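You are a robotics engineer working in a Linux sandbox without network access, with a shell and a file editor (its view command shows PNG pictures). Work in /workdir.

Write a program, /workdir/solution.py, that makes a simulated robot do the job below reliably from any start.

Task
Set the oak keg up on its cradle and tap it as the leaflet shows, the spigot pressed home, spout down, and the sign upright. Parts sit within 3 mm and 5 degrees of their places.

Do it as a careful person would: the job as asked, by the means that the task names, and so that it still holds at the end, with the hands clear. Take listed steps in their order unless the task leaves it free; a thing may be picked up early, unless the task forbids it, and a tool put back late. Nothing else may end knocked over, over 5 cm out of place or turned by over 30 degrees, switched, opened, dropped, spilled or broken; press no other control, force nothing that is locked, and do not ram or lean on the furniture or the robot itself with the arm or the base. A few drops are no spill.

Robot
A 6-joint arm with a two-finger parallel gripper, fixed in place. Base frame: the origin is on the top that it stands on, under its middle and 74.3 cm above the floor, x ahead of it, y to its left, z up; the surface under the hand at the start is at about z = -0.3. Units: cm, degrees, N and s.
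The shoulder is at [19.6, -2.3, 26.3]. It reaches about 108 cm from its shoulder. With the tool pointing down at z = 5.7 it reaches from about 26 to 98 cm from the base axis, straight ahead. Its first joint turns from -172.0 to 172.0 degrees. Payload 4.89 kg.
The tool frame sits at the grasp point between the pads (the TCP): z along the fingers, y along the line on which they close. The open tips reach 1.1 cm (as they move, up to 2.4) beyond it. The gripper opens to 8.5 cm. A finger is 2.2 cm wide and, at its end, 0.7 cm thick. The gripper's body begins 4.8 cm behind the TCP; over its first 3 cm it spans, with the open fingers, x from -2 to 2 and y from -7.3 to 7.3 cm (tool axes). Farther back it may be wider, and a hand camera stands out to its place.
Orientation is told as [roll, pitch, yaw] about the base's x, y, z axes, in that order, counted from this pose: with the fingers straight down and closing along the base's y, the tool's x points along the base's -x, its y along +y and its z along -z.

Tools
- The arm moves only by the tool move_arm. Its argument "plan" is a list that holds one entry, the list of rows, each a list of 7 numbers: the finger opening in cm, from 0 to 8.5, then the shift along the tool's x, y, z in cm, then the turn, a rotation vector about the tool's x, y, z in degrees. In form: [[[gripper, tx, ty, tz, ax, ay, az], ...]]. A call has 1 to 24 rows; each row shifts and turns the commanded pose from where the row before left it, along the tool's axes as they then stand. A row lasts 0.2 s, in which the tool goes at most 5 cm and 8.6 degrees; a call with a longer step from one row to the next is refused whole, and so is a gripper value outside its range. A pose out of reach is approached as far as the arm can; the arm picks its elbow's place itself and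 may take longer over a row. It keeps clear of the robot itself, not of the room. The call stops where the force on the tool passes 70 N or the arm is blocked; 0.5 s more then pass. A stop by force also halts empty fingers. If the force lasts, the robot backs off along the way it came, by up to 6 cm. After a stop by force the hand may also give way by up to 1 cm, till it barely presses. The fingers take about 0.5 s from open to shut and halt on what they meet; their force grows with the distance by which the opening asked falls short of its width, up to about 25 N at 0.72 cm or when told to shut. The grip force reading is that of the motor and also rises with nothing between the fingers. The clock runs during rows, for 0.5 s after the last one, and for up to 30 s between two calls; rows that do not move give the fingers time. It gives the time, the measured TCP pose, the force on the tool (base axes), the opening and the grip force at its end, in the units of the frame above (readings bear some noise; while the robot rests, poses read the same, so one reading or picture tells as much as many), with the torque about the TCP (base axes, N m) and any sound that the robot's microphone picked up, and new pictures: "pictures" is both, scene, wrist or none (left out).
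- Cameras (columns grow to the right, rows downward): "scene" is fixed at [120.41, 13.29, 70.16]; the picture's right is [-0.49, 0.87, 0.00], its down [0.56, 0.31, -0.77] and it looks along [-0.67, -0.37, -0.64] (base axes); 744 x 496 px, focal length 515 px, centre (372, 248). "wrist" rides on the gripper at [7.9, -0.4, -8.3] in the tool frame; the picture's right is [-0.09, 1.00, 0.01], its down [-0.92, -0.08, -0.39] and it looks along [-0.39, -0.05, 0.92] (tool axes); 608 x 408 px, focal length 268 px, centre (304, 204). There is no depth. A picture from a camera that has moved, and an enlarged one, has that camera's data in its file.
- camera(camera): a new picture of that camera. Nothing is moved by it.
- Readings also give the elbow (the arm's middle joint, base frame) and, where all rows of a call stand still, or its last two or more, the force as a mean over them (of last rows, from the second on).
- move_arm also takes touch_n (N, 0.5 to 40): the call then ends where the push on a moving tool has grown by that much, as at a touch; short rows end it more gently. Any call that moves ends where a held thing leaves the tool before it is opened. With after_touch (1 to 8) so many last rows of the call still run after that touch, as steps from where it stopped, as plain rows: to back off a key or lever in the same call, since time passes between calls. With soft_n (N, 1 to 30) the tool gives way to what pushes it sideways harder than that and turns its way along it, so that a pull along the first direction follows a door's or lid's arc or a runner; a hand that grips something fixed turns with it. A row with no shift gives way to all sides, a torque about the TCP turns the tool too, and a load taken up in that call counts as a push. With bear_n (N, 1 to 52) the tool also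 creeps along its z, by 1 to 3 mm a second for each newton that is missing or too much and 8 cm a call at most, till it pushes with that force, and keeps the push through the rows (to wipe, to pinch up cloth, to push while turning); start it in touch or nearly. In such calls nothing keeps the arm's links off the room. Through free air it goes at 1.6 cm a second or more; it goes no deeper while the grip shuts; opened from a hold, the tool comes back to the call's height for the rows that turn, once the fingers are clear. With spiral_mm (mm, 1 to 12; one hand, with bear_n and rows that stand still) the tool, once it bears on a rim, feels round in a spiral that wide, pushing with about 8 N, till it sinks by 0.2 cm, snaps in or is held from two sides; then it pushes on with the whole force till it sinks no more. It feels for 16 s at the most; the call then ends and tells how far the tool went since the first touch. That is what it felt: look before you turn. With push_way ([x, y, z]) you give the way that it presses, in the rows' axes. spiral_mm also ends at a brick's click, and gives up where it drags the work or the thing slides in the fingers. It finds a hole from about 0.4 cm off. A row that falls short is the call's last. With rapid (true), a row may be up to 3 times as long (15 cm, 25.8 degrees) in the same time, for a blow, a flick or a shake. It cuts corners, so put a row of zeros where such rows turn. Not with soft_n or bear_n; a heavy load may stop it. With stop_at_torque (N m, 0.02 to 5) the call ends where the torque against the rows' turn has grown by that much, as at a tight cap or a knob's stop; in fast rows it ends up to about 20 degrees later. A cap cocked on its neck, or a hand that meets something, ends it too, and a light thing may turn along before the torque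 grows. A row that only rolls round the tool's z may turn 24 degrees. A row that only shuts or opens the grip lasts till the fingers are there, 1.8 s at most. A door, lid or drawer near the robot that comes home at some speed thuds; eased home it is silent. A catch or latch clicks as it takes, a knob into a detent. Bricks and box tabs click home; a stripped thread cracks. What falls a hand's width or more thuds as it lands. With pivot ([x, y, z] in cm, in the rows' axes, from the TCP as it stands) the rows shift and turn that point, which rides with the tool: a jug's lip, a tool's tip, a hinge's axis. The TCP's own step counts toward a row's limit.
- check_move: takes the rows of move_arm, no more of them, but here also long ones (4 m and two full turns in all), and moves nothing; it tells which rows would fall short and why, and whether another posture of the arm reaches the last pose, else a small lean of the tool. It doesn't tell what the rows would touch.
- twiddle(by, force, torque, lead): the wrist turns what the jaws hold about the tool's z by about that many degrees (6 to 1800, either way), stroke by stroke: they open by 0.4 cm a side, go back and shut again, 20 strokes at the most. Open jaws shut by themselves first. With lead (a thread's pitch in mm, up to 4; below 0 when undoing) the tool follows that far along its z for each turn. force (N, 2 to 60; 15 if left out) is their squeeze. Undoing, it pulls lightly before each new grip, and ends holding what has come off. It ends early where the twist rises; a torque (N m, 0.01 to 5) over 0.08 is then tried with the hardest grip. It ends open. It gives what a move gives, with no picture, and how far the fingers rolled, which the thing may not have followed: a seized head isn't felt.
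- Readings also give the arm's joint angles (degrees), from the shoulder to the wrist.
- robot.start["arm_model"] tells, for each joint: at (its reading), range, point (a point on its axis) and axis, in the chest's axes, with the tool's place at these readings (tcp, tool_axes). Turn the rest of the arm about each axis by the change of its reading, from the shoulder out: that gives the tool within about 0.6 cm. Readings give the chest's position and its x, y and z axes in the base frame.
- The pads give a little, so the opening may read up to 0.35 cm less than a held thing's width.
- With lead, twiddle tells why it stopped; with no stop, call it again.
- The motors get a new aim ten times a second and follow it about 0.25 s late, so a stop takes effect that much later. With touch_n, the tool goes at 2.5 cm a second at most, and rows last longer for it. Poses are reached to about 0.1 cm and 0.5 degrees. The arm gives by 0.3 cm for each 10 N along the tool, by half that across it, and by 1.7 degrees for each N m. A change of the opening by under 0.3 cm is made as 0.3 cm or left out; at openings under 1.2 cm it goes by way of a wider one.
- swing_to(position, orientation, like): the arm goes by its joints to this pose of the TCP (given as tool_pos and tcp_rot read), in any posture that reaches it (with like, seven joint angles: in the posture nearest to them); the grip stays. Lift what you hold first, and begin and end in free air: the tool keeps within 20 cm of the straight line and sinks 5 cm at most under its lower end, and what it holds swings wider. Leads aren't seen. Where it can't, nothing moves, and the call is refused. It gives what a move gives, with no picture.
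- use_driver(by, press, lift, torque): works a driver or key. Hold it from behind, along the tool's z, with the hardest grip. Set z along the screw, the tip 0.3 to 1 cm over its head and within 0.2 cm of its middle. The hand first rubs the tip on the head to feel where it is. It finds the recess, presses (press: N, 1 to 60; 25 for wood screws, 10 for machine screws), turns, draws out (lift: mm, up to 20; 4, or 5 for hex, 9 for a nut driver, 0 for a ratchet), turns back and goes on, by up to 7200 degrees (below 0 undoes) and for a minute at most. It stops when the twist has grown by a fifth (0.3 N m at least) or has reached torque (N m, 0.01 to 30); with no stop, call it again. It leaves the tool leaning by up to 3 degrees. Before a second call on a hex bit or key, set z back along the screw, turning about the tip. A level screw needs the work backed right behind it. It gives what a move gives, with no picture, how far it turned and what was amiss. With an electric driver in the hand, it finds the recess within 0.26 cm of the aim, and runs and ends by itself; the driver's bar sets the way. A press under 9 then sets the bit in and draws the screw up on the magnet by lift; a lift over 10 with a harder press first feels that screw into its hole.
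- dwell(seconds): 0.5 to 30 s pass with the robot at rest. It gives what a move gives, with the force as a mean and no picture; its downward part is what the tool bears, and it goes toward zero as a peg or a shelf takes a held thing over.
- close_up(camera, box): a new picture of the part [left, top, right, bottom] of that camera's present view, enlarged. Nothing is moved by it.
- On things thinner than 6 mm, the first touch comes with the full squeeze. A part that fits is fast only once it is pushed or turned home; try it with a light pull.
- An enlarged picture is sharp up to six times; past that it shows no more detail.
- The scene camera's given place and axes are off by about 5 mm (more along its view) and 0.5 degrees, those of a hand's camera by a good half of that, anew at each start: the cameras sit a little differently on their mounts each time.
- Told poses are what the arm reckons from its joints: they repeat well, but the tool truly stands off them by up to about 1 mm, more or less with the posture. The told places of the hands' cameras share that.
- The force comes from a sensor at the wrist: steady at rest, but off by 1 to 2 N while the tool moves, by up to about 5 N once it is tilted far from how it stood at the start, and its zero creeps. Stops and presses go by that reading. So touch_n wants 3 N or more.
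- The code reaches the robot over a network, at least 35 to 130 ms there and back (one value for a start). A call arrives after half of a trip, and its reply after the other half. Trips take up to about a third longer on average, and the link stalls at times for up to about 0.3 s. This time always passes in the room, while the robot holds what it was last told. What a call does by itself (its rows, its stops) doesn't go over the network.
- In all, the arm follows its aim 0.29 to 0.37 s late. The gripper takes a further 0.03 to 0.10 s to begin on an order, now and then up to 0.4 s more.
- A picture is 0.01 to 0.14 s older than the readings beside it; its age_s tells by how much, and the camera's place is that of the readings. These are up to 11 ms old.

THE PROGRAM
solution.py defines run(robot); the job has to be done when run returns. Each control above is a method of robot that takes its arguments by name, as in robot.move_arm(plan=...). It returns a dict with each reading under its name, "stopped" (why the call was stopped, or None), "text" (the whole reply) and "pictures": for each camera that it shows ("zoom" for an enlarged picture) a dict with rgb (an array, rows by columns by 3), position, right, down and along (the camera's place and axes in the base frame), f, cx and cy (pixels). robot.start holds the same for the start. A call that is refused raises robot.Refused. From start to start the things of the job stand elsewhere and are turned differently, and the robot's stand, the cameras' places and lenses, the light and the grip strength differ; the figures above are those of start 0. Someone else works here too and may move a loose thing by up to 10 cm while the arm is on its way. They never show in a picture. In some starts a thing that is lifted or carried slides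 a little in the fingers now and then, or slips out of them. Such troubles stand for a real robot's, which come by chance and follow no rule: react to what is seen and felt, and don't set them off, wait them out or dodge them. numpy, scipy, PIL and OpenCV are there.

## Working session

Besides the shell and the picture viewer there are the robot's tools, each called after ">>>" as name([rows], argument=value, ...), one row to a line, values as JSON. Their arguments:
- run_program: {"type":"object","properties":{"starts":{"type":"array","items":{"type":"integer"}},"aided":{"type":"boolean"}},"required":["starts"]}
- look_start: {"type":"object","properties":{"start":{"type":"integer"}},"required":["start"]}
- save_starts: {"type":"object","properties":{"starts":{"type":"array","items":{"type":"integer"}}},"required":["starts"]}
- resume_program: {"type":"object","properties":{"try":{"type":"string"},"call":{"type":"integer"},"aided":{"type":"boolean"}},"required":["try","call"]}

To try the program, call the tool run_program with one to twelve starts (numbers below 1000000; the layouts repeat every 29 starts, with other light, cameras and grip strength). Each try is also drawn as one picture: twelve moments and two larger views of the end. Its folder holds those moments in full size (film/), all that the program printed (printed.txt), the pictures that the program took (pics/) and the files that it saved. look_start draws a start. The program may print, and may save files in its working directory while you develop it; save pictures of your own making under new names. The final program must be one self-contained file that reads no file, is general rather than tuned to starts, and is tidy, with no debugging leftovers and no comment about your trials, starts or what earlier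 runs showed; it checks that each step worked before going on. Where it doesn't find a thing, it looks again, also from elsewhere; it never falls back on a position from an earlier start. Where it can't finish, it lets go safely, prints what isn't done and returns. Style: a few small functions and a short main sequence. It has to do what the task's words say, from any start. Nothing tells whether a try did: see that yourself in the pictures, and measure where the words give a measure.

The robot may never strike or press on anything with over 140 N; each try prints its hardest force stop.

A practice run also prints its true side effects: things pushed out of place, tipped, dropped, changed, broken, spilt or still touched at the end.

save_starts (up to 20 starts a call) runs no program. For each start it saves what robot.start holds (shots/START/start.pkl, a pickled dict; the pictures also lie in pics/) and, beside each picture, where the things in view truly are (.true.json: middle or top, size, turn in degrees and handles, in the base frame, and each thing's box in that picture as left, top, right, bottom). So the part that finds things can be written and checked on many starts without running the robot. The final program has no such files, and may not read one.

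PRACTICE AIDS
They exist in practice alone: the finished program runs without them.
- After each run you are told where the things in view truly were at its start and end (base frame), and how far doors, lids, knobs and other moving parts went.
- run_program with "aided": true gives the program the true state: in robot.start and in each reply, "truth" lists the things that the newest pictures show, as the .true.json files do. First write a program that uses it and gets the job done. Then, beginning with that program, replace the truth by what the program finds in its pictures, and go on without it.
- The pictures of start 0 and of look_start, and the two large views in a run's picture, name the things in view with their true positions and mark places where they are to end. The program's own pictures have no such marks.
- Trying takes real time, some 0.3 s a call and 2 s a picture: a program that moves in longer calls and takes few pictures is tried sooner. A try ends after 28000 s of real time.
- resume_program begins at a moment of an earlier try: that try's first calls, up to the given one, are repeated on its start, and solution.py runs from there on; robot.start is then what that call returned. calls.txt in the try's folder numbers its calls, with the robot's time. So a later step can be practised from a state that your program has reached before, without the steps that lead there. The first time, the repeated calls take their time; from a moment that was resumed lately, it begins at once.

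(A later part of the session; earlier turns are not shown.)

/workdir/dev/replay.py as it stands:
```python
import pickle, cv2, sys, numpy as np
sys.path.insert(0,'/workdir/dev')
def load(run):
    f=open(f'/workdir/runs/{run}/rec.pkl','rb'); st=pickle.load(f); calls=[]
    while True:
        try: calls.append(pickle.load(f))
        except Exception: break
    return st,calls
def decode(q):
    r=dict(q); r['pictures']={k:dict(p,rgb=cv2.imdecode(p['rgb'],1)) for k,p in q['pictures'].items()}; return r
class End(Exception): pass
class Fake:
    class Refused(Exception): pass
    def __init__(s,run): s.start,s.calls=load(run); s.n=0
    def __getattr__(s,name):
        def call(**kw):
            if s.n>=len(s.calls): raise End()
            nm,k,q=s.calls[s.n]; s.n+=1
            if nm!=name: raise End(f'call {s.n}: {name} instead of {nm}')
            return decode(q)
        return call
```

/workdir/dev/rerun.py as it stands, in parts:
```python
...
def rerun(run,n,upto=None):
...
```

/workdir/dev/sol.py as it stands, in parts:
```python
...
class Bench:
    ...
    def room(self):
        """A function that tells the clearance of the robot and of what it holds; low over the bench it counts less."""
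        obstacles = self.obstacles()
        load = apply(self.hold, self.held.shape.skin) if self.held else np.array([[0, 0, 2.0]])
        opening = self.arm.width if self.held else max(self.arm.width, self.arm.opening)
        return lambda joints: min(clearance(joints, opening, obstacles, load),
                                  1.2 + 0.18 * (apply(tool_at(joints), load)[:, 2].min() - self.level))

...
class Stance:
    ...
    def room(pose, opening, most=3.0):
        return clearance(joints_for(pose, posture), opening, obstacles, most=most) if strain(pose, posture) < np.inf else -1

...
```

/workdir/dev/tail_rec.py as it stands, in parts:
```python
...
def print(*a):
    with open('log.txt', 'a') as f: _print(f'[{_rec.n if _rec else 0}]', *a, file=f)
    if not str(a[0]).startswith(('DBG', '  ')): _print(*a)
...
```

```bash
cd /workdir && cat src/80_handling.py src/90_main.py src/50_arm.py
```

```text
# ---------------------------------------------------------------- handling things

def notice_moved(bench, view, thing):
    """Mark the loose things round a thing that the view should show and doesn't."""
    for other in bench.loose():
        screen = bench.bodies(other)
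        if 0 < norm(other.middle - thing.middle) < 22 and view.sees(other.body.corners, screen).mean() > 0.7:
            other.known = fit_pose(other.shape, [view], other.pose, RESTING, 0.3, screen)[1] > 0.3 / max(thing.tries, 1) ** 0.5
            print('DBG   neighbour', other.name, round(fit_pose(other.shape, [view], other.pose, RESTING, 0.3, screen)[1], 2))
            if not other.known:
                raise Trouble(f'the {other.name} is not where it was')


def grasp(bench, thing, hold, take):
    """Shut the fingers on a thing, after a last look at it from close by."""
    arm, planned = bench.arm, thing.pose
    arm.opening = take.opening
    if not bench.approach(take.posture, take.away, take.tool, take.hover):
        raise Trouble(f'there is no way to the {thing.name}')
    notice_moved(bench, arm.look(), thing)
    pose, agreed = refit(thing.shape, [arm.look(thing.body.corners)], planned, UNMOVED, bench.bodies(thing))
    print('DBG before', thing.name, offset(planned, pose).round(2), round(agreed, 2), 'lean', round(180 - tilt(take.tool)), 'cost', round(hold.cost), round(take.cost))
    if agreed < DOUBTFUL or norm(apply(pose - planned, thing.shape.corners), axis=1).max() > 0.5:
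        thing.pose, thing.known = pose if agreed > SURE else planned, False
        raise Trouble(f'the {thing.name} is not where it was')
    tool = bench.unsunk(thing, pose) @ inv(planned) @ take.tool
    touched = arm.slide_to(tool, 0.5, touch_n=5)
    if not touched or norm((tool - arm.tool)[:3, 3]) < 0.25:
        arm.set_opening(0)
    print('DBG grip', arm.width, round(hold.grip.width, 2), arm.force, touched)
    if abs(arm.width - hold.grip.width) > 0.35:
        arm.set_opening(take.opening)
        arm.slide_to(take.away, 1.5)
        thing.known = False
        raise Trouble(f'the fingers did not get the {thing.name}')
    held = inv(arm.tool) @ tool @ hold.pose
    bench.held, bench.hold, bench.held_width = thing, shift(y=-(held @ hold.grip.frame)[1, 3]) @ held, arm.width


def measure_hold(bench, view, enough=1.0):
    """Correct how the thing sits in the hand, by the hand camera's view and one from the scene camera,
    unless the first agrees well enough as it is; tell whether they show it there."""
    thing, tool, screen = bench.held, bench.arm.tool, bench.bodies()
    guess, pads = tool @ bench.hold, tool @ shift(z=tip_reach(bench.arm.width) - 0.7)
    bench.hold_agreed = before = agreement(thing.shape, [view], [guess], screen)
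    if before > max(enough, DOUBTFUL):
        return True
    from_afar = bench.arm.look(apply(guess, thing.shape.corners), 'scene')
    from_afar.doubt = bench.scene_doubt
    near = fit_pose(thing.shape, [view, from_afar], guess, IN_HAND, 0.35, screen, pads)
    far = refit(thing.shape, [view, from_afar], guess, IN_HAND, screen, pads)
    fits = [(pose, both, agreement(thing.shape, [view], [pose], screen)) for pose, both in (near, far)]
    pose, both, after = max(fits, key=lambda fit: fit[2] - 0.2 * norm(apply(fit[0] - guess, thing.shape.middle)))
    print('DBG hold', (offset(guess, pose)).round(2), round(before, 2), round(both, 2), round(after, 2))
    if (pose - guess)[2, 3] > 0.15 and after < before + 0.08:       # nothing slides upward by itself
        return before > DOUBTFUL
    if max(both, after) > DOUBTFUL:
        bench.hold, bench.hold_agreed = inv(tool) @ pose, after
    return max(both, after) > DOUBTFUL


def let_down(bench):
    """Lower the held thing onto whatever is under it, let go and draw back."""
    arm = bench.arm
    arm.slide_to(shift(z=bench.level - arm.aim[2, 3]) @ arm.aim, 0.3, touch_n=4)
    arm.set_opening(arm.width + 1.5)
    bench.lose_held()
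    arm.slide_to(arm.aim @ shift(z=-5), 0.5, touch_n=6)


def work_loose(bench):
    """Begin to lift a thing with a round shank, and twist it to and fro for as long as it sticks."""
    arm, pivot = bench.arm, shift(*bench.held.middle)
    zero = arm.feel()
    for _ in range(8):
        if all((zero - arm.feel(0.22 * UP))[2] < 7 for _ in range(2)):
            return
        print('DBG stuck', arm.force - zero)
        arm.follow([pivot @ turn(z=25 * np.sin(a)) @ inv(pivot) @ arm.aim for a in np.linspace(0, 2 * np.pi, 22)])
        bench.check_hold()


def lift(bench):
    arm, thing = bench.arm, bench.held
    if thing.name in ('handle', 'peg'):
        work_loose(bench)
    arm.slide_to(shift(z=1 + HOVER) @ arm.aim, 0.7)
    bench.check_hold()
    if not measure_hold(bench, arm.look(apply(arm.tool @ bench.hold, thing.shape.corners))):
        let_down(bench)
        raise Trouble(f'the {thing.name} did not sit in the hand as it should')


def carry(bench, place):
    """Bring the held thing close to a place; return the stance there, or None where there is no way."""
    there = stance_at(bench, bench.held, place, bench.hold, bench.arm.width, bench.obstacles(), -0.1)
    return there if there and bench.approach(there.posture, there.hover, there.tool, there.away) else None


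def line_up(bench, place, goal, gap):
    """See the held thing and its place in one picture, and bring it to the gap before that; return the goal, corrected."""
    arm, thing, base, close = bench.arm, bench.held, place.base, gap < 0.5
    view = arm.look(np.r_[apply(arm.tool @ bench.hold, thing.shape.corners), apply(place.goal, thing.shape.corners)])
    if not measure_hold(bench, view, bench.hold_agreed - 0.08 if close else 1):      # close up, their edges mingle
        raise Trouble(f'the {thing.name} does not sit in the hand as it should')
    screen = bench.bodies(base) + thing.shape.moved(arm.tool @ bench.hold)
    mark = place.mark.moved(scale=bench.scale) if place.mark else base.shape
    pose, agreed = fit_pose(mark, [view], base.pose, [0.06, 0.06, 0.05, 0.1, 0.1, 0.2], 0.2, screen)
    print('DBG base', offset(base.pose, pose).round(2), round(agreed, 2))
    goal = thing.likeness(pose @ place.seat if agreed > 0.3 else goal, arm.tool @ bench.hold)
    if clearance(joints_for(goal @ inv(bench.hold), np.sign(arm.joints[4])), arm.width, bench.obstacles()) < -0.25:
        raise Trouble(f'the {thing.name} has slid too far in the fingers')
    tool = shift(*-(place.entry + gap) * place.way) @ goal @ inv(bench.hold)
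    if not arm.slide_to(tool, 0.5, touch_n=4) and close:
        arm.settle_at(tool)
    bench.check_hold()
    print('DBG over', offset(goal, arm.tool @ bench.hold).round(2), arm.force)
    return goal


def missing(bench, place, goal):
    """How far the held thing has yet to go in."""
    return (goal - bench.arm.tool @ bench.hold)[:3, 3] @ place.way


def lower_in(bench, place, goal, zero):
    """Lower the thing till it touches, and feel round for the opening if that is early; tell whether it is in."""
    arm = bench.arm
    for _ in range(2):
        if missing(bench, place, goal) > 0.12 and (zero - arm.force) @ place.way < 3:
            arm.slide_to(shift(*(missing(bench, place, goal) + 0.5) * place.way) @ arm.aim, 0.15, touch_n=4)
            print('DBG down', offset(goal, arm.tool @ bench.hold).round(2), arm.force)
    if 0.3 < missing(bench, place, goal) < place.entry + 0.35 and place.push:
        arm.follow([arm.aim] * 2, bear_n=place.push, spiral_mm=3, push_way=(place.way @ arm.aim[:3, :3]).tolist())
        print('DBG spiral', offset(goal, arm.tool @ bench.hold).round(2), arm.force)
    return missing(bench, place, goal) < 0.35 or not place.entry


def feel_in(bench, place, goal, zero):
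    """Enter in small steps till the thing snaps in or bears on its seat; tell whether it is in.
    On the rim it tries spots ever further round the goal; deeper in it gives way to the sideward push."""
    arm, way = bench.arm, place.way
    free_till, friction = (place.entry - 0.2, 7) if place.push > TIGHT else (0.35, 1.3)
    dodge, step, jams, spots, arm.heard = [], 0.2 * way, 0, 0, ''
    for _ in range(45):
        force = arm.feel(*dodge, step) - zero
        bench.check_hold()
        against, left, dodge = -force @ way, missing(bench, place, goal), []
        jammed = against > friction and left > free_till
        print('DBG step', offset(goal, arm.tool @ bench.hold).round(2)[:3], (force @ goal[:3, :3]).round(1), 'JAM' * int(jammed))
        if 'snap' in arm.heard or against > place.push and not jammed or left < (-1.2 if place.mark else -0.4):
            return 'snap' in arm.heard or not place.mark
        if jammed:
            jams += 1
            aside = 0.07 * (force + against * way) / norm(force + against * way)
            if place.entry - left < (0.12 if jams < 3 else 0.35):
                spots += 1
                spot = 0.08 * spots ** 0.5 * (turn(*137.5 * spots * way) @ goal)[:3, 0]
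                aside = spot + (goal - arm.tool @ bench.hold)[:3, 3] - left * way
            dodge = [-max(0.2, 0.05 * against) * way, aside]
        if spots > 9 or jams - spots > 5:
            break
        step = 0.2 * (way - KEG_DIP * UP * (place.mark is not None and left < 0))
    return False


def draw_keg_home(bench, place):
    """The push on the spigot slides the keg along its cradle: draw it back by the spigot."""
    for _ in range(2):
        back = missing(bench, place, place.base.place.goal @ place.seat) - 0.05
        if back < -0.06:
            print('DBG pull', back)
            bench.arm.feel(back * place.way + KEG_DIP * max(-back - 0.2, 0) * UP)


def insert(bench, place):
    """Set the held thing into its place, aiming anew where it does not go in."""
    arm, enter = bench.arm, lower_in if place.base is bench.board else feel_in
    for _ in range(3 if place.base is bench.board else 1):
        zero = arm.feel()
        goal = line_up(bench, place, place.goal, 0.7)
        clear = arm.aim
        entered = enter(bench, place, line_up(bench, place, goal, 0.3), zero)
        bench.check_hold()
        if entered:
            return
        arm.slide_to(shift(*-1.5 * place.way) @ clear, 0.5)
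    for doubted in bench.loose() if place.base is bench.board else [place.base]:
        doubted.known = False
    raise Trouble(f'the {bench.held.name} did not go in')


def release(bench, there):
    """Ease the push, let go and draw back."""
    arm, thing = bench.arm, bench.held
    if norm(arm.force) > 7:
        arm.follow([arm.tool] * 2)
    for one in bench.riders(thing) + [thing]:
        one.pose = arm.tool @ bench.hold @ inv(thing.pose) @ one.pose
    bench.held = None
    arm.set_opening(there.opening)
    arm.slide_to(arm.aim @ inv(there.tool) @ there.away, 1.5)


def put(bench, places):
    """Carry the held thing to the first of the places that can be reached, set it in, and see how it sits."""
    thing, keg = bench.held, bench.named('keg')[0]
    for place in places:
        there = carry(bench, place)
        if there:
            insert(bench, place)
            if place.mark:
                draw_keg_home(bench, place)
            release(bench, there)
            inspect(bench, thing, bench.riders(thing) if place.base is bench.board else dict.fromkeys([keg, place.base]))
            print('DBG inspected', thing.name, offset(thing.likeness(place.goal, thing.pose), thing.pose).round(2))
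            return
    raise Trouble(f'there is no way to put the {thing.name} there')


def free_hand(bench):
    """Put what is still in the hand on a free spot, or else straight down."""
    if bench.held:
        with suppress(Trouble):
            put(bench, stops(bench, bench.held))
    if bench.held:
        let_down(bench)


def press_home(bench, thing):
    """Press a tight part that has stuck short of its seat with the shut fingers."""
    arm = bench.arm
    on_top = shift(z=thing.shape.corners[:, 2].max() + tip_reach(0)) @ DOWN
    there = stance_at(bench, thing, Place(thing, np.eye(4)), inv(on_top), 0, bench.obstacles(thing))
    arm.opening = 0
    if not there or not bench.travel(there.hover, there.posture):
        raise Trouble(f'there is no way to press the {thing.name}')
    arm.slide_to(there.tool, 0.3, touch_n=4)
    arm.follow([arm.aim] * 12, bear_n=48)
    arm.slide_to(there.away, 1.0)
    inspect(bench, thing, [thing.place.base])


def move(bench, thing, places):
    """Take a thing to one of the places or one stop nearer to them; tell whether there is a grip for that."""
    thing.pose = bench.unsunk(thing, thing.pose)
    planner = Planner(bench, thing)
    plan = planner.next_move([planner.here] if far_over(thing) else places)
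    if plan:
        hold, take, place = plan
        hold.cost += 15         # a further try will differ
        grasp(bench, thing, hold, take)
        bench.arm.follow([roll @ bench.arm.aim for roll in righting(thing)])
        if place is planner.here:
            let_down(bench)
        else:
            lift(bench)
            put(bench, [place])
    return bool(plan)


# ---------------------------------------------------------------- the job

# The leaflet's steps: part, what it goes on, its seat there, how far it enters, the push, the way in.
STEPS = [('rail', 'board', shift(-RAIL_X, 0, -SLOT_DEPTH) @ turn(z=90), SLOT_DEPTH, 10),
         ('rail', 'board', shift(RAIL_X, 0, -SLOT_DEPTH) @ turn(z=90), SLOT_DEPTH, 10),
         ('saddle', 'board', shift(0, SADDLE_Y, SADDLE_Z), 1.4, 10),
         ('saddle', 'board', shift(0, -SADDLE_Y, SADDLE_Z), 1.4, 10),
         ('dish', 'board', shift(0, TAP_Y, -SLOT_DEPTH), SLOT_DEPTH, 8),
         ('keg', 'board', shift(z=KEG_Z), 1.5, 0),
         ('spigot', 'keg', shift(0, HEAD_Y - 3.95, TAP_Z), 1.9, 15, (0, 1, 0), TAP_HOLE),
         ('handle', 'spigot', shift(z=-0.47), 1.7, 1.3),
         ('bung', 'keg', shift(z=NECK_TOP - 1), 1.0, 30),
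         ('peg', 'bung', shift(z=1.0), 1.6, 25),
         ('sign', 'board', shift(*SIGN_AT, -SLOT_DEPTH), SLOT_DEPTH, 8)]


def assign_places(bench):
    """The parts in the leaflet's order, each with its place."""
    parts = []
    for name, base, seat, entry, *how in STEPS:
        parts.append(next(thing for thing in bench.named(name) if thing not in parts))
        parts[-1].place = Place(bench.named(base)[0], scaled(seat, bench.scale), entry * bench.scale, *how)
    return parts


def sits(part):
    """Whether a part is in its place. Its seat holds it there, so once it has been seen home only a clear miss counts."""
    settled = part.fitted and part.name != 'keg'
    askew = 2.2 if part.place.push > TIGHT and part.tries < 2 else 4        # a further press sets a tight part straight
    limits = (0.4, 0.55, 6) if settled else (0.22, 0.4, askew) if part.tries < 3 else (0.3, 0.5, 5)
    return part.known and part.place.base.pose is not None and np.less(part.place.miss(part), limits).all()


def recover(bench):
    """Put down what is still in the hand, and find what is lost."""
    free_hand(bench)
    for thing in bench.things:
        thing.sought = not thing.known and (thing.sought or not find_again(bench, thing, thing.rests, rounds=1))


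def advance(bench, part):
    """Bring a part nearer to being fitted, or move a thing that is in its way."""
    place = part.place
    if not part.known and not find_again(bench, part, part.rests):
        raise GiveUp(f'the {part.name} was not found')
    part.sought = False
    if place.push > TIGHT and place.miss(part)[1] < place.entry - 0.15:
        return press_home(bench, part)
    others = [thing for thing in bench.loose() if thing is not part]
    near = [thing for thing in others if thing.body.gap(np.array([part.middle, place.goal[:3, 3]]), 9) < 9]
    for thing in [thing for thing in others if bench.over_board(thing) and not thing.tries] + [part] + near:
        if move(bench, thing, [place] if thing is part else stops(bench, thing)):
            return None
    raise GiveUp(f'no grip takes the {part.name} to its place')


def assemble(bench, parts):
    """Work at the first part that does not sit in its place, till all do."""
    for _ in range(50):
        try:
            recover(bench)
            for part in parts:
                part.fitted = sits(part)
            part = next((part for part in parts if not part.fitted), None)
            if part is None:
                return
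            part.tries += 1
            if part.tries > 12:
                raise GiveUp(f'the {part.name} could not be fitted')
            advance(bench, part)
        except Trouble as trouble:
            print(trouble)


def review(bench):
    """Look once more at all that lies open to view; the cradle is as right as the keg on it."""
    keg, dish, spigot, handle, bung, peg = (bench.named(name)[0] for name in 'keg dish spigot handle bung peg'.split())
    inspect(bench, keg, [bung, peg])
    inspect(bench, handle, [spigot, dish])


def insist(step, bench):
    """Repeat a step, a few times at most, till it meets no trouble."""
    for _ in range(3):
        try:
            return step(bench)
        except Trouble as trouble:
            print(trouble)
    raise GiveUp('the trouble does not end')


def run(robot):
    bench = Bench(robot)
    try:
        insist(survey, bench)
        parts = assign_places(bench)
        assemble(bench, parts)
        insist(review, bench)
        assemble(bench, parts)
    except (GiveUp, robot.Refused) as reason:
        print(reason)
    free_hand(bench)
    with suppress(Trouble):
        bench.keep_above(TALLEST)
    for part in bench.things: part.place and part.known and print('DBG final', part.name, np.round(part.place.miss(part), 2), part.known)
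    undone = Counter(step[0] for step in STEPS) - Counter(thing.name for thing in bench.things if thing.fitted)
    print('Not fitted: ' + ', '.join(undone.elements()) if undone else 'The keg is set up and tapped.')
# ---------------------------------------------------------------- the robot

class Arm:
    """The robot's controls, in poses of the base frame."""

    def __init__(self, robot):
        self.robot, self.reading = robot, robot.start
        self.aim, self.opening, self.heard = self.tool, 8.5, ''
        self.first = {name: View(picture, np.eye(4), Shape()) for name, picture in robot.start['pictures'].items()}
        self.mounts = {name: np.eye(4) for name in self.first}          # how the cameras sit off their told poses
        self.lens = inv(self.tool) @ self.first['wrist'].told

    @property
    def tool(self):
        roll, pitch, yaw = self.reading['tcp_rot']
        return shift(*self.reading['tool_pos']) @ turn(z=yaw) @ turn(y=pitch) @ turn(x=roll) @ DOWN

    @property
    def joints(self):
        return joints_for(self.aim, 1 if self.reading['joint angles'][5] > 0 else -1)

    @property
    def width(self):
        return float(np.clip(self.reading['width'], 0, 8.5))

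    @property
    def force(self):
        return np.array(self.reading.get('mean force', self.reading['wrist_force']))

    def follow(self, poses, **options):
        """Go through the poses; tell why the robot stopped, if it did."""
        for first in range(0, len(poses), 24):
            way = [self.aim] + poses[first:first + 24]
            self.reading = self.robot.move_arm(plan=self.plan(way), **options)
            self.heard += str(self.reading.get('heard', ''))
            self.aim = way[-1]
            if self.reading['stopped']:
                passed = [pose for a, b in zip(way, way[1:]) for pose in [a] + straight(a, b, 0.04, 0.3)]
                self.aim = min(passed, key=lambda pose: norm((pose - self.tool) * [5, 5, 5, 1]))
            miss = offset(self.aim, self.tool)
            if 'bear_n' in options or norm(self.force) < 7 and (norm(miss[:3]) > 0.35 or norm(miss[3:]) > 1.5):
                self.aim = self.tool
            elif norm(self.force) < 7 and norm((way[0] - way[-1])[:3, 3]) > 3:
                self.aim = self.aim @ nudge(0.3 * miss)
            if self.reading['stopped']:
                break
        return self.reading['stopped']

    def plan(self, way):
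        return [[[float(self.opening), *offset(a, b).tolist()] for a, b in zip(way, way[1:])]]

    def slide_to(self, pose, step=3.0, **options):
        return self.follow(straight(self.aim, pose, step), **options)

    def settle_at(self, pose):
        """Come as near to a pose close by as the arm's smallest steps allow."""
        for _ in range(3):
            miss = (offset(self.tool, pose).reshape(2, 3) @ self.tool[:3, :3].T)
            miss *= np.abs(miss) > [[0.065], [0.3]]
            if miss.any():
                self.follow([self.aim @ nudge(0.7 * (miss @ self.tool[:3, :3]).ravel())])

    def feel(self, *steps):
        """Make small steps, rest, and tell the force."""
        poses = [shift(*way) @ self.aim for way in np.cumsum([np.zeros(3), *steps], axis=0)]
        self.follow(poses[1:] + poses[-1:] * 6)
        return self.force

    def set_opening(self, opening):
        self.opening = float(np.clip(opening, 0, 8.5))
        self.follow([self.aim])

    def allows(self, poses):
        """Whether the robot would go through the poses without meeting itself."""
        way = [self.aim] + poses[::-1][::len(poses) // 24 + 1][::-1]
        return 'would fall short' not in self.robot.check_move(plan=self.plan(way))

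    def view(self, picture, camera='wrist'):
        hand = hand_shape(round(self.width, 1)).moved(self.tool)
        return View(picture, self.mounts[camera], hand if camera == 'wrist' else hand + arm_shape(self.joints))

    def look(self, points=None, camera='wrist'):
        """A view, enlarged round the points where there are any."""
        if points is not None:
            whole = self.first[camera]
            pose = (self.tool @ self.lens if camera == 'wrist' else whole.told) @ self.mounts[camera]
            pixels = np.clip(whole.project(apply(whole.told @ inv(pose), points)), 0, whole.size)
            half = whole.size * np.clip(0.6 * ((np.ptp(pixels, axis=0) + 10) / whole.size).max(), 1 / 12, 1 / 2)
            middle = np.clip((pixels.min(0) + pixels.max(0)) / 2, half, whole.size - half)
            if half[0] < 0.45 * whole.size[0]:
                box = np.r_[middle - half, middle + half].round().astype(int).tolist()
                return self.view(self.robot.close_up(camera=camera, box=box)['pictures']['zoom'], camera)
        return self.view(self.robot.camera(camera=camera)['pictures'][camera], camera)
```

```bash
cd /workdir && cat src/60_bench.py; cat dev/rerun.py; cat dev/tail_rec.py; ls runs/051_start35 | head -30; sed -n 420,445p runs/051_start35/calls.txt | cut -c1-200
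```

```text
# ---------------------------------------------------------------- knowing the bench

UP = np.array([0.0, 0.0, 1.0])
RESTING = [0.3, 0.3, 0.1, 1, 1, 4]          # spreads for a thing on a known level surface,
FREE = [0.3, 0.3, 0.3, 3, 3, 3]             # for one that may lie any way,
UNMOVED = [0.2, 0.2, 0.03, 0.3, 0.3, 2]     # for one that has been measured,
FITTED = [0.1, 0.1, 0.05, 1, 1, 1]          # for one that sits in its place,
IN_HAND = [0.1, 0.04, 0.1, 0.7, 2, 0.7]     # and, in the axes of the tool, for one between the pads
TIGHT = 20                                  # the push beyond which a fit counts as tight
HOVER = 2.2                                 # how far before its place a carried thing halts
TALLEST = 27                                # the height of the leaflet on its easel
BENCH_HALF, WALL_Y = (64, 42), 39           # the bench round the board, and where the wall's sills begin


def slanted(azimuth, slant):
    return (turn(z=azimuth) @ turn(y=slant))[:3, 2]


class Bench:
    """Where everything is, and moves of the arm among it."""

    def __init__(self, robot):
        self.arm = Arm(robot)
        self.things, self.held, self.held_width = [], None, 0
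        self.hold, self.hold_agreed = None, 1       # the held thing's pose in the tool frame, and how well it was last seen so
        self.scale = 0.965          # the kit's size against its models
        self.scene_doubt = 1.0      # how far off the scene camera's views may be
        self.headroom = 0           # how tall the things may be that are not yet found
        self.barred = []            # tool poses that the arm has failed to get to

    @property
    def board(self):
        return self.things[0]

    @property
    def top(self):
        """The frame on the bench's top under the board."""
        return self.on_board(z=-BOARD_THICKNESS)

    @property
    def level(self):
        return self.board.pose[2, 3] - BOARD_THICKNESS * self.scale if self.things else 0

    def on_board(self, x=0.0, y=0.0, z=0.0):
        return self.board.pose @ scaled(shift(x, y, z), self.scale)

    def spot(self, pose, *how):
        """The place for a thing at a fixed pose, reached from above."""
        return Place(self.board, inv(self.board.pose) @ pose, *how)

    def named(self, name):
        return [thing for thing in self.things if thing.name == name]

    def holder_seats(self, thing):
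        """The thing's pose in its holder, or that of a holder under the thing that comes in it."""
        pairs = [(one, holder, scaled(KINDS[one.name].holder[1], self.scale))
                 for one in self.things for holder in self.things if holder.name in KINDS[one.name].holder[:1]]
        return ([holder.pose @ seat for one, holder, seat in pairs if one is thing and holder.known]
                + [one.pose @ inv(seat) for one, holder, seat in pairs if holder is thing and one.known])

    def riders(self, base):
        """The things that are fitted on a part, and those on them."""
        on_it = [thing for thing in self.things if thing.fitted and thing.place.base is base and base.grips]
        return [one for thing in on_it for one in [thing] + self.riders(thing)]

    def over_board(self, thing):
        return self.board.body.gap(thing.body.corners * [1, 1, 0] + self.board.middle * UP, 1) < 0

    def unsunk(self, thing, pose):
        """The pose, raised where the pictures make the thing seem sunk into the bench or the board."""
        floors = np.array([self.level, self.board.pose[2, 3]] if self.over_board(thing) else [self.level])
        depths = floors - apply(pose, thing.shape.corners)[:, 2].min()
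        return shift(z=depths[depths < 0.5].max(initial=0)) @ pose

    def loose(self):
        return [thing for thing in self.things if thing.grips and thing.known and not thing.fitted]

    def bodies(self, *but):
        """The things that stand about; one that is missed counts where it was till it has been sought."""
        but += self.held, *self.riders(self.held)
        there = [thing for thing in self.things if thing.pose is not None and not thing.sought and thing not in but]
        return sum((thing.body for thing in there), MOUNTING)

    def obstacles(self, *but):
        top = block((-200, 200), (-200, 200), (-10, self.headroom))
        if not self.things:
            return MOUNTING + top
        return self.bodies(*but) + (top + block((-200, 200), (WALL_Y, 200), (0, 150))).moved(self.top)

    def room(self):
        """A function that tells the clearance of the robot and of what it holds; low over the bench it counts less."""
        obstacles = self.obstacles()
        load = apply(self.hold, self.held.shape.skin) if self.held else np.array([[0, 0, 2.0]])
        opening = self.arm.width if self.held else max(self.arm.width, self.arm.opening)
        return lambda joints: min(clearance(joints, opening, obstacles, load),
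                                  1.2 + 0.18 * (apply(tool_at(joints), load)[:, 2].min() - self.level))

    def travel(self, tool, posture=1, tries=3):
        """Go to a tool pose by a clear way, halting where the wrist has to have turned over; tell whether it got there."""
        arm = self.arm
        turning = posture * arm.joints[4] < 0
        for way in itertools.islice(routes(arm.joints, joints_for(tool, posture), self.room()), 5):
            poses = [tool_at(joints) for joints in way if not turning or posture * joints[4] < 20]
            if arm.allows(poses):
                stopped = arm.follow(poses)
                self.check_hold()
                if stopped:
                    raise Trouble(f'the arm was stopped: {stopped}')
                return not turning or tries > 0 and self.travel(tool, posture, tries - 1)
        return False

    def approach(self, posture, before, tool, after):
        """Travel to the pose before a tool pose; that is barred unless the arm can go on through it."""
        if self.travel(before, posture) and self.arm.allows([tool, after]):
            return True
        self.barred.append(tool)
        return False

    def bars(self, tool):
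        return any(norm(offset(barred, tool) / [3, 3, 3, 15, 15, 15]) < 1 for barred in self.barred[-8:])

    def keep_above(self, headroom):
        """Rise over things up to that height, wherever they may be, and stay there from now on."""
        rise = self.level + headroom + 6 - self.arm.aim[2, 3]
        if rise > 0 and not self.travel(shift(z=rise) @ self.arm.aim):
            self.face(55 * slanted(heading(self.arm.aim[:3, 3]), 90), distance=headroom + 18)
        self.headroom = headroom

    def lose_held(self):
        """Count the held thing as lost under the hand: where it was taken, in its place, or on the bench."""
        thing, self.held = self.held, None
        held = self.arm.tool @ self.hold
        ends = [thing.pose, thing.place.goal] if thing.tries else [thing.pose]
        under = [pose for pose in ends if norm((held - pose)[:2, 3]) < 2]
        fall = (under + [shift(*held[:2, 3], self.level) @ thing.rests[0]])[0] @ inv(thing.pose)
        for one in self.riders(thing) + [thing]:
            one.pose, one.known, one.fitted = fall @ one.pose, False, False

    def check_hold(self):
        """Notice when the fingers have closed further than the held thing lets them."""
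        thing = self.held
        if thing and self.arm.width < self.held_width - 0.45:
            self.lose_held()
            raise Trouble(f'the {thing.name} has slipped out')

    def face(self, point, side=UP, distance=25.0, roll=None, screen=Shape()):
        """Bring the hand camera to where it sees the point from about that side; tell whether it got there."""
        now, options = self.arm.joints, []
        leans = [(0, 0)] + [(azimuth, lean) for lean in (18, 36, 54) for azimuth in range(0, 360, 30)]
        for (azimuth, lean), yaw, aside in itertools.product(leans, range(0, 360, 30), (4, 20)):
            tool = turn(*np.cross(UP, slanted(azimuth, 90)) * lean) @ turn(z=yaw) @ DOWN
            sight = (tool @ turn(y=-aside))[:3, 2]
            for far in (1, 1.3) if angle(-sight, side) < 45 else ():
                pose = shift(*(point - far * distance * sight - apply(tool, self.arm.lens[:3, 3]))) @ tool
                joints = joints_for(pose)
                if leeway(joints).min() > 0:
                    cost = angle(-sight, side) + 0.15 * lean + 50 * (far - 1) + 0.08 * np.abs(joints - now).sum()
                    options.append((cost + (0 if roll is None else 0.4 * abs(joints[5] - roll)), pose))
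        room = self.room()
        poses = (pose for _, pose in sorted(options, key=lambda option: option[0])
                 if not screen.hides((pose @ self.arm.lens)[:3, 3], point[None])[0] and room(joints_for(pose)) > 2)
        return any(self.travel(pose) for pose in itertools.islice(poses, 8))


# replay a run from a state dump on, with hooks
from st import *
def rerun(run,n,upto=None):
    f=Fake(run); b=state(f'{run}/state_{n}_*'); name=glob.glob(f'/workdir/runs/{run}/state_{n}_*')[0].split('_')[-1][:-4]
    f.n=n; b.arm.robot=f
    if upto: f.calls=f.calls[:upto]
    part=[t for t in b.named(name) if not t.fitted][0]
    try: sol.advance(b,part)
    except (End,Trouble) as e: print('end',f.n,e)
    return b


# ---- dev recorder
import pickle as _pk, time as _tm, traceback as _tb, os as _os
_run = run
class _Rec:
    def __init__(s, robot):
        s._r = robot; s.start = robot.start; s.Refused = robot.Refused; s.n = 0
        if s.start['time_s'] > 0: s.start = dict(_pk.load(open('/workdir/shots/0/start.pkl', 'rb')), time_s=s.start['time_s'])
        s.f = open('rec.pkl', 'wb'); _pk.dump(robot.start, s.f); s.busy = 0
    def __getattr__(s, name):
        def call(**kw):
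            t = _tm.time(); r = getattr(s._r, name)(**kw); s.n += 1; s.busy += _tm.time() - t
            q = dict(r); q['pictures'] = {k: dict(p, rgb=cv2.imencode('.png', p['rgb'])[1]) for k, p in r.get('pictures', {}).items()}
            _pk.dump((name, kw, q), s.f)
            if r.get('stopped') and 'as much as was asked' not in r['stopped']: print(f'  STOP {r["stopped"]}')
            for k in r:
                if 'sound' in k or 'heard' in k: print(f'  SOUND {k}: {r[k]}')
            return r
        return call
_print = print
_rec = None
def print(*a):
    with open('log.txt', 'a') as f: _print(f'[{_rec.n if _rec else 0}]', *a, file=f)
    if not str(a[0]).startswith(('DBG', '  ')): _print(*a)
def run(robot):
    global _rec
    np.set_printoptions(precision=3, suppress=True, linewidth=200); cv2.setNumThreads(1)
    _rec = _Rec(robot); t = _tm.time()
    try: _run(_rec)
    except _Done: pass
    except Exception: print(_tb.format_exc(-3))
    print('real %.0f s, robot %.0f s, cpu %.0f' % (_tm.time() - t, _rec.busy, _tm.process_time())); _rec.f.close()

# ---- dev: state dumps and resume
import json as _js
_cfg = _js.load(open('/workdir/dev/cfg.json'))
def _dump(bench, tag):
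    a = bench.arm; r = a.robot; a.robot = None
    import sys; sys.modules.setdefault(Bench.__module__, type(sys)('m')).__dict__.update({k: globals()[k] for k in ('Bench', 'Arm', 'Thing', 'Shape', 'View', 'Grip', 'Place')})
    _pk.dump(bench, open(f'state_{_rec.n}_{tag}.pkl', 'wb')); a.robot = r
_survey, _advance = survey, advance
def survey(bench):
    if _rec.start['time_s'] > 0:
        import sys; sys.modules.setdefault(Bench.__module__, type(sys)('m')).__dict__.update({k: globals()[k] for k in ('Bench', 'Arm', 'Thing', 'Shape', 'View', 'Grip', 'Place')})
        if 'states' in _cfg: _cfg['state'] = min(_cfg['states'], key=lambda f: norm(_pk.load(open(f, 'rb')).arm.tool[:3, 3] - _rec._r.start['tool_pos']))
        bench.__dict__.update(_pk.load(open(_cfg['state'], 'rb')).__dict__); bench.arm.robot = _rec; bench.arm.heard = ''
        _rec.n = int(_cfg['state'].split('_')[-2])
        for t in bench.things:
            if t.name != 'leaflet': t.__dict__.update({k: v for k, v in Thing(t.name, bench.scale).__dict__.items() if k not in t.__dict__ or k in ('shape', 'grips', 'rests')})
    else:
        _survey(bench)
class _Done(BaseException): pass
def advance(bench, part):
    for t in bench.things: t.views = []
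    _dump(bench, part.name)
    if part.name == _cfg.get('stop') or _rec.n > _cfg.get('most', 900): raise _Done()
    print('DBG ====', part.name, part.known and np.round(part.place.miss(part), 2))
    _advance(bench, part)
if _cfg.get('patch'): exec(open(_cfg['patch']).read())
calls.txt
film
film.png
log.txt
pics
printed.txt
rec.pkl
solution.py
state_171_rail.pkl
state_202_rail.pkl
state_235_rail.pkl
state_267_saddle.pkl
state_298_saddle.pkl
state_314_saddle.pkl
state_345_dish.pkl
state_382_keg.pkl
state_413_spigot.pkl
state_442_spigot.pkl
420 651.9 s move_arm
421 653.6 s move_arm
422 653.6 s close_up
423 653.7 s close_up
424 675.3 s check_move
425 680.8 s move_arm
426 682.7 s move_arm
427 688.7 s move_arm
428 694.2 s move_arm
429 699.7 s move_arm
430 705.2 s move_arm
431 710.8 s move_arm
432 716.3 s move_arm
433 721.4 s move_arm
434 722.3 s move_arm
435 723.2 s move_arm
436 724.1 s move_arm
437 725.0 s move_arm
438 725.9 s move_arm
439 726.8 s move_arm
440 727.7 s move_arm
441 728.8 s move_arm
442 729.7 s move_arm
```

View /workdir/runs/051_start35/film.png

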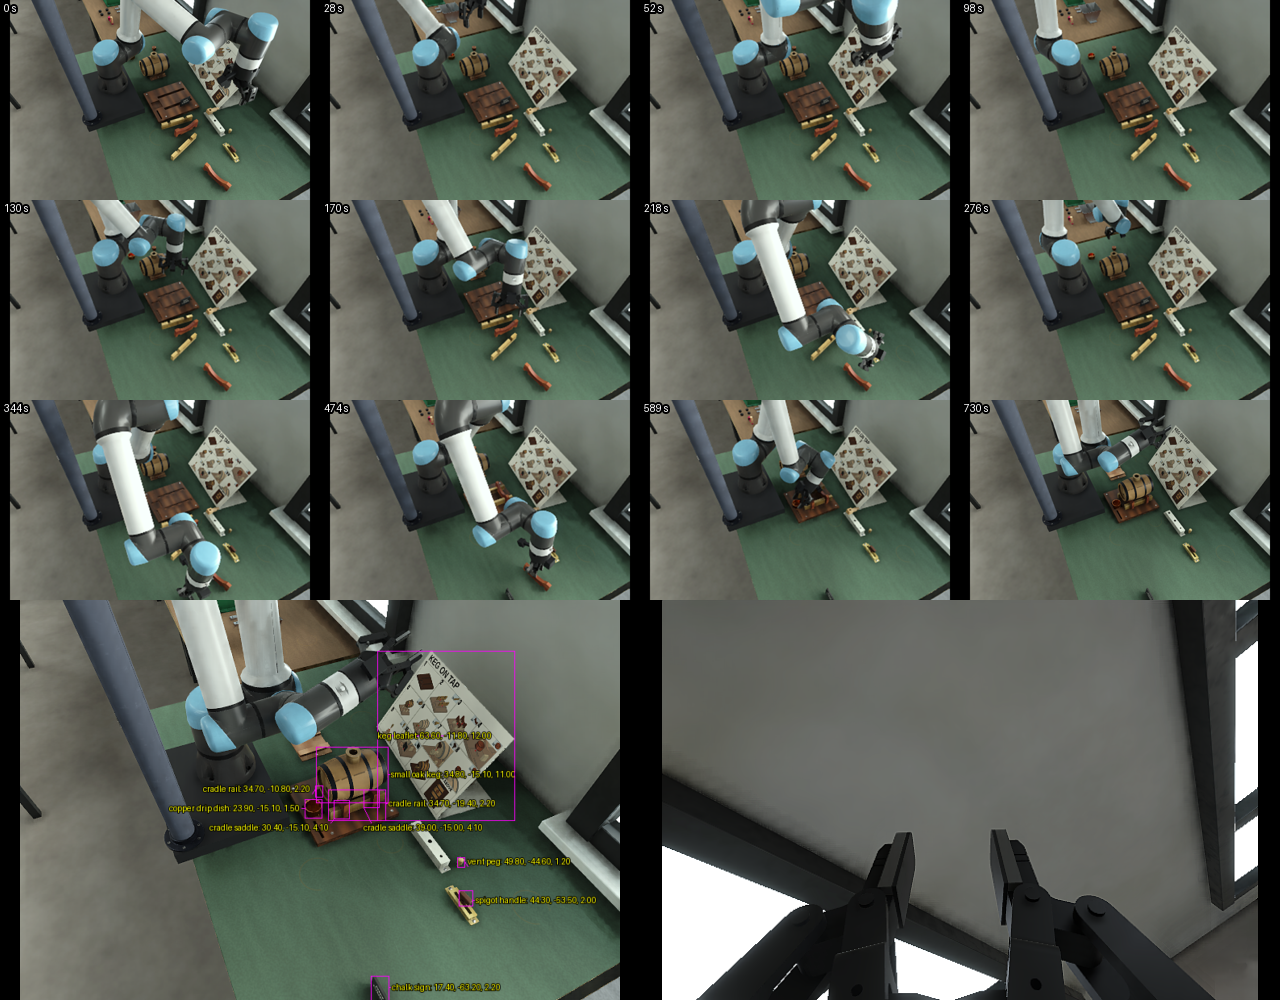

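```bash
cd /workdir && cat dev/st.py | head -60; cat > tmp/x.py <<'E'
from st import *
f=Fake('051_start35')
for i in range(422,442):
    name,kw,r=f.calls[i]
    if name=='check_move': print(i+1,name,r['text'][:300]); continue
    if name=='move_arm': print(i+1,len(kw['plan'][0]),[k for k in kw if k!='plan'],r['tool_pos'],r['tcp_rot'],r['joint angles'],r['stopped'], r['text'][:0])
print(f.calls[425][2]['text'])
E
./P tmp/x.py
```

```text
# helpers: load a state dump with the current sol classes
import pickle, sys, glob, numpy as np
sys.path.insert(0,'/workdir/dev')
import sol
from sol import *
from replay import *
np.set_printoptions(precision=2,suppress=True,linewidth=200)
class U(pickle.Unpickler):
    def find_class(s,m,n):
        if hasattr(sol,n) and not m.startswith(('numpy','builtins')): return getattr(sol,n)
        return super().find_class(m,n)
def state(pat):
    b=state0(pat); b.__dict__.setdefault('barred',[]); return b
def state0(pat):
    f=sorted(glob.glob('/workdir/runs/'+pat))[-1]; return U(open(f,'rb')).load()
def terms(joints,opening,obstacles,most=9):
    tool=tool_at(joints); points=apply(tool,hand_shape(round(opening,1)).skin); upper_arm,forearm,wrist=link_points(joints)
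    apart=lambda a,b: norm(a[:,None]-b,axis=2).min()
    d=dict(lee=leeway(joints).min(),hand=obstacles.gap(points,most),arm=obstacles.gap(np.r_[forearm,wrist],most+5)-5,mount=MOUNTING.gap(upper_arm,most+6)-6,tr=TRUNK.gap(points,most),trw=TRUNK.gap(wrist,most+5)-5,uh=apart(upper_arm,points[::20])-8,uw=apart(upper_arm,wrist)-10,fh=apart(forearm,points[::20])-4.5)
    return {k:round(float(v),2) for k,v in d.items() if v<2.5}
def views_of(b,calls,n0,n1,base=0):
    V=[]
    for n in range(base+1,n1+1):
        nm,kw,r=calls[n-base-1]
        if nm=='move_arm': b.arm.reading=r
        if n>=n0 and r['pictures'] and kw.get('camera')=='wrist': V.append(b.arm.view(list(decode(r)['pictures'].values())[0]))
    return V

def draw(view,shape,poses,screen=Shape(),half=None,size=400):
    c=view.project(apply(poses[0],shape.middle)); h=(half or shape.radius*1.3)*view.focal/norm(view.pose[:3,3]-apply(poses[0],shape.middle)); k=size/(2*h)
    im=cv2.warpAffine(view.rgb,np.array([[k,0,k*(h-c[0]+.5)-.5],[0,k,k*(h-c[1]+.5)-.5]]),(size,size),flags=cv2.INTER_CUBIC)
    for pose,col in zip(poses,[(0,255,255),(255,0,255),(255,255,0)]):
        for u in view.project(apply(pose,visible_edges(shape,view,pose,screen)[:,:3])): cv2.circle(im,tuple((((u-c+h)*k-.5)*16).astype(int).tolist()),12,col,-1,cv2.LINE_AA,4)
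    return im
424 check_move every row is in reach
425 24 [] [48.68, -23.98, 70.34] [61.0, -51.3, -60.3] [-77.2, -24.0, 0.0, 100.4, 95.8, 18.8, -34.4] None 
426 6 [] [43.92, -16.91, 93.67] [112.0, -52.2, -96.3] [-86.3, -28.4, 0.0, 88.6, 90.0, -15.3, -23.6] None 
427 24 ['touch_n'] [43.9, -16.89, 86.39] [112.0, -52.2, -96.3] [-86.3, -32.6, 0.0, 102.1, 99.3, -15.4, -23.5] None 
428 24 ['touch_n'] [43.87, -16.8, 79.13] [112.0, -52.2, -96.3] [-86.4, -35.6, 0.0, 114.2, 108.7, -15.4, -23.4] None 
429 24 ['touch_n'] [43.82, -16.72, 71.9] [112.0, -52.2, -96.3] [-86.5, -37.0, 0.0, 125.5, 118.8, -15.4, -23.0] None 
430 24 ['touch_n'] [43.81, -16.68, 64.64] [112.0, -52.2, -96.3] [-86.5, -36.1, 0.0, 135.8, 130.1, -15.4, -23.0] None 
431 24 ['touch_n'] [43.84, -16.57, 57.36] [112.0, -52.2, -96.3] [-86.4, -32.0, 0.0, 145.4, 143.5, -15.4, -23.2] None 
432 24 ['touch_n'] [43.82, -16.54, 50.14] [112.0, -52.2, -96.3] [-86.5, -21.6, 0.0, 153.7, 162.4, -15.4, -23.0] None 
433 24 ['touch_n'] [43.85, -16.53, 43.91] [112.0, -52.2, -96.3] [-86.4, -4.9, 0.0, 159.1, 184.3, -15.4, -23.3] None 
434 24 ['touch_n'] [43.85, -16.54, 43.91] [112.0, -52.2, -96.3] [-86.4, -4.9, 0.0, 159.1, 184.3, -15.4, -23.3] None 
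435 24 ['touch_n'] [43.85, -16.54, 43.91] [112.0, -52.2, -96.3] [-86.4, -4.9, 0.0, 159.1, 184.3, -15.4, -23.3] None 
436 24 ['touch_n'] [43.85, -16.54, 43.91] [112.0, -52.2, -96.3] [-86.4, -4.9, 0.0, 159.1, 184.3, -15.4, -23.3] None 
437 24 ['touch_n'] [43.85, -16.54, 43.91] [112.0, -52.2, -96.3] [-86.4, -4.9, 0.0, 159.1, 184.3, -15.4, -23.3] None 
438 24 ['touch_n'] [43.85, -16.54, 43.91] [112.0, -52.2, -96.3] [-86.4, -4.9, 0.0, 159.1, 184.3, -15.4, -23.3] None 
439 24 ['touch_n'] [43.85, -16.54, 43.91] [112.0, -52.2, -96.3] [-86.4, -4.9, 0.0, 159.1, 184.3, -15.4, -23.3] None 
440 2 ['touch_n'] [43.85, -16.54, 43.91] [112.0, -52.2, -96.3] [-86.4, -4.9, 0.0, 159.1, 184.3, -15.4, -23.3] None 
441 1 [] [43.85, -16.54, 43.91] [112.0, -52.2, -96.3] [-86.4, -4.9, 0.0, 159.1, 184.3, -15.4, -23.3] None 
442 11 ['touch_n'] [43.85, -16.54, 43.91] [112.0, -52.2, -96.3] [-86.4, -4.9, 0.0, 159.1, 184.3, -15.4, -23.3] None 
time_s: 682.7
tool_pos: [43.92, -16.91, 93.67]
tcp_rot: [112.0, -52.2, -96.3]
wrist_force: [7.7, -2.3, -0.9]
torque: [-0.08, -0.48, 0.45]
width: 2.27
finger_force: 22.3
joint angles: [-86.3, -28.4, 0.0, 88.6, 90.0, -15.3, -23.6]
elbow: [5.42, 20.18, 63.71]
joints allow a turn about the tool's z of: [200.0, -150.0]
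chest position: [0.01, 0.02, 26.3]
chest axes: [[1.0, 0.0, 0.0], [0.0, 1.0, 0.0], [0.0, 0.0, 1.0]]
```

```bash
cd /workdir && cat > tmp/x.py <<'E'
from rerun import *
import time
old=sol.routes; store=[]
def routes(first,last,room):
    print('routes',first,last,room(first),room(last)); store.append((first,last,room))
    if len(store)>=3: raise End()
    for w in old(first,last,room):
        print(np.array(w)[::4]); yield w
sol.routes=routes
b=rerun('051_start35',413)
E
T=500 ./P tmp/x.py | grep -v DBG
```

```text
routes [-41.47 -46.27 142.96 113.74  95.68  47.64] [-52.02  22.83 118.88 139.71  92.36 -52.67] 3.0 2.7567995202996682
[[-41.47 -46.27 142.96 113.74  95.68  47.64]
 [-43.09 -35.64 139.25 117.74  95.17  32.21]
 [-46.34 -14.38 131.85 125.73  94.15   1.35]
 [-49.59   6.89 124.44 133.72  93.13 -29.52]
 [-52.02  22.83 118.88 139.71  92.36 -52.67]]
routes [-52.19  24.84 119.81 142.72  92.42 -52.84] [-87.71  10.41 142.27 -27.1  -89.87  91.24] 1.6894714594848317 1.3491816371906857
[[-52.63  20.53 121.69 140.31  92.43 -53.28]
 [-54.71   2.76 126.41 127.35  92.5  -55.36]
 [-57.51 -14.32 126.22 110.2   92.59 -58.17]
 [-60.55 -15.84 122.28 107.98  81.22 -54.6 ]
 [-66.61 -18.87 114.38 103.53  58.48 -47.46]
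 [-72.68 -21.9  106.49  99.09  35.74 -40.33]
 [-78.74 -24.93  98.59  94.64  13.   -33.19]
 [-84.81 -27.96  90.7   90.2   -9.73 -26.05]
 [-90.88 -30.99  82.81  85.75 -32.47 -18.92]
 [-93.86 -32.16  79.37  82.64 -44.21 -14.49]
 [-93.3  -28.32  85.05  72.74 -48.33  -4.95]
 [-92.7  -24.13  91.23  61.94 -52.82   5.45]
 [-92.1  -19.95  97.42  51.15 -57.31  15.85]
 [-91.49 -15.76 103.61  40.36 -61.8   26.25]
 [-90.89 -11.57 109.79  29.56 -66.29  36.65]
 [-90.28  -7.39 115.98  18.77 -70.78  47.05]
 [-89.68  -3.2  122.16   7.98 -75.27  57.44]
 [-89.07   0.99 128.35  -2.81 -79.77  67.84]
 [-88.47   5.18 134.54 -13.61 -84.26  78.24]
 [-87.86   9.36 140.72 -24.4  -88.75  88.64]
 [-87.71  10.41 142.27 -27.1  -89.87  91.24]]
routes [ -86.33  -28.72   88.73 -270.91  -15.42  -24.27] [-87.71  10.41 142.27 -27.1  -89.87  91.24] -134.14835581574604 1.3491816371906857
end 426 
```

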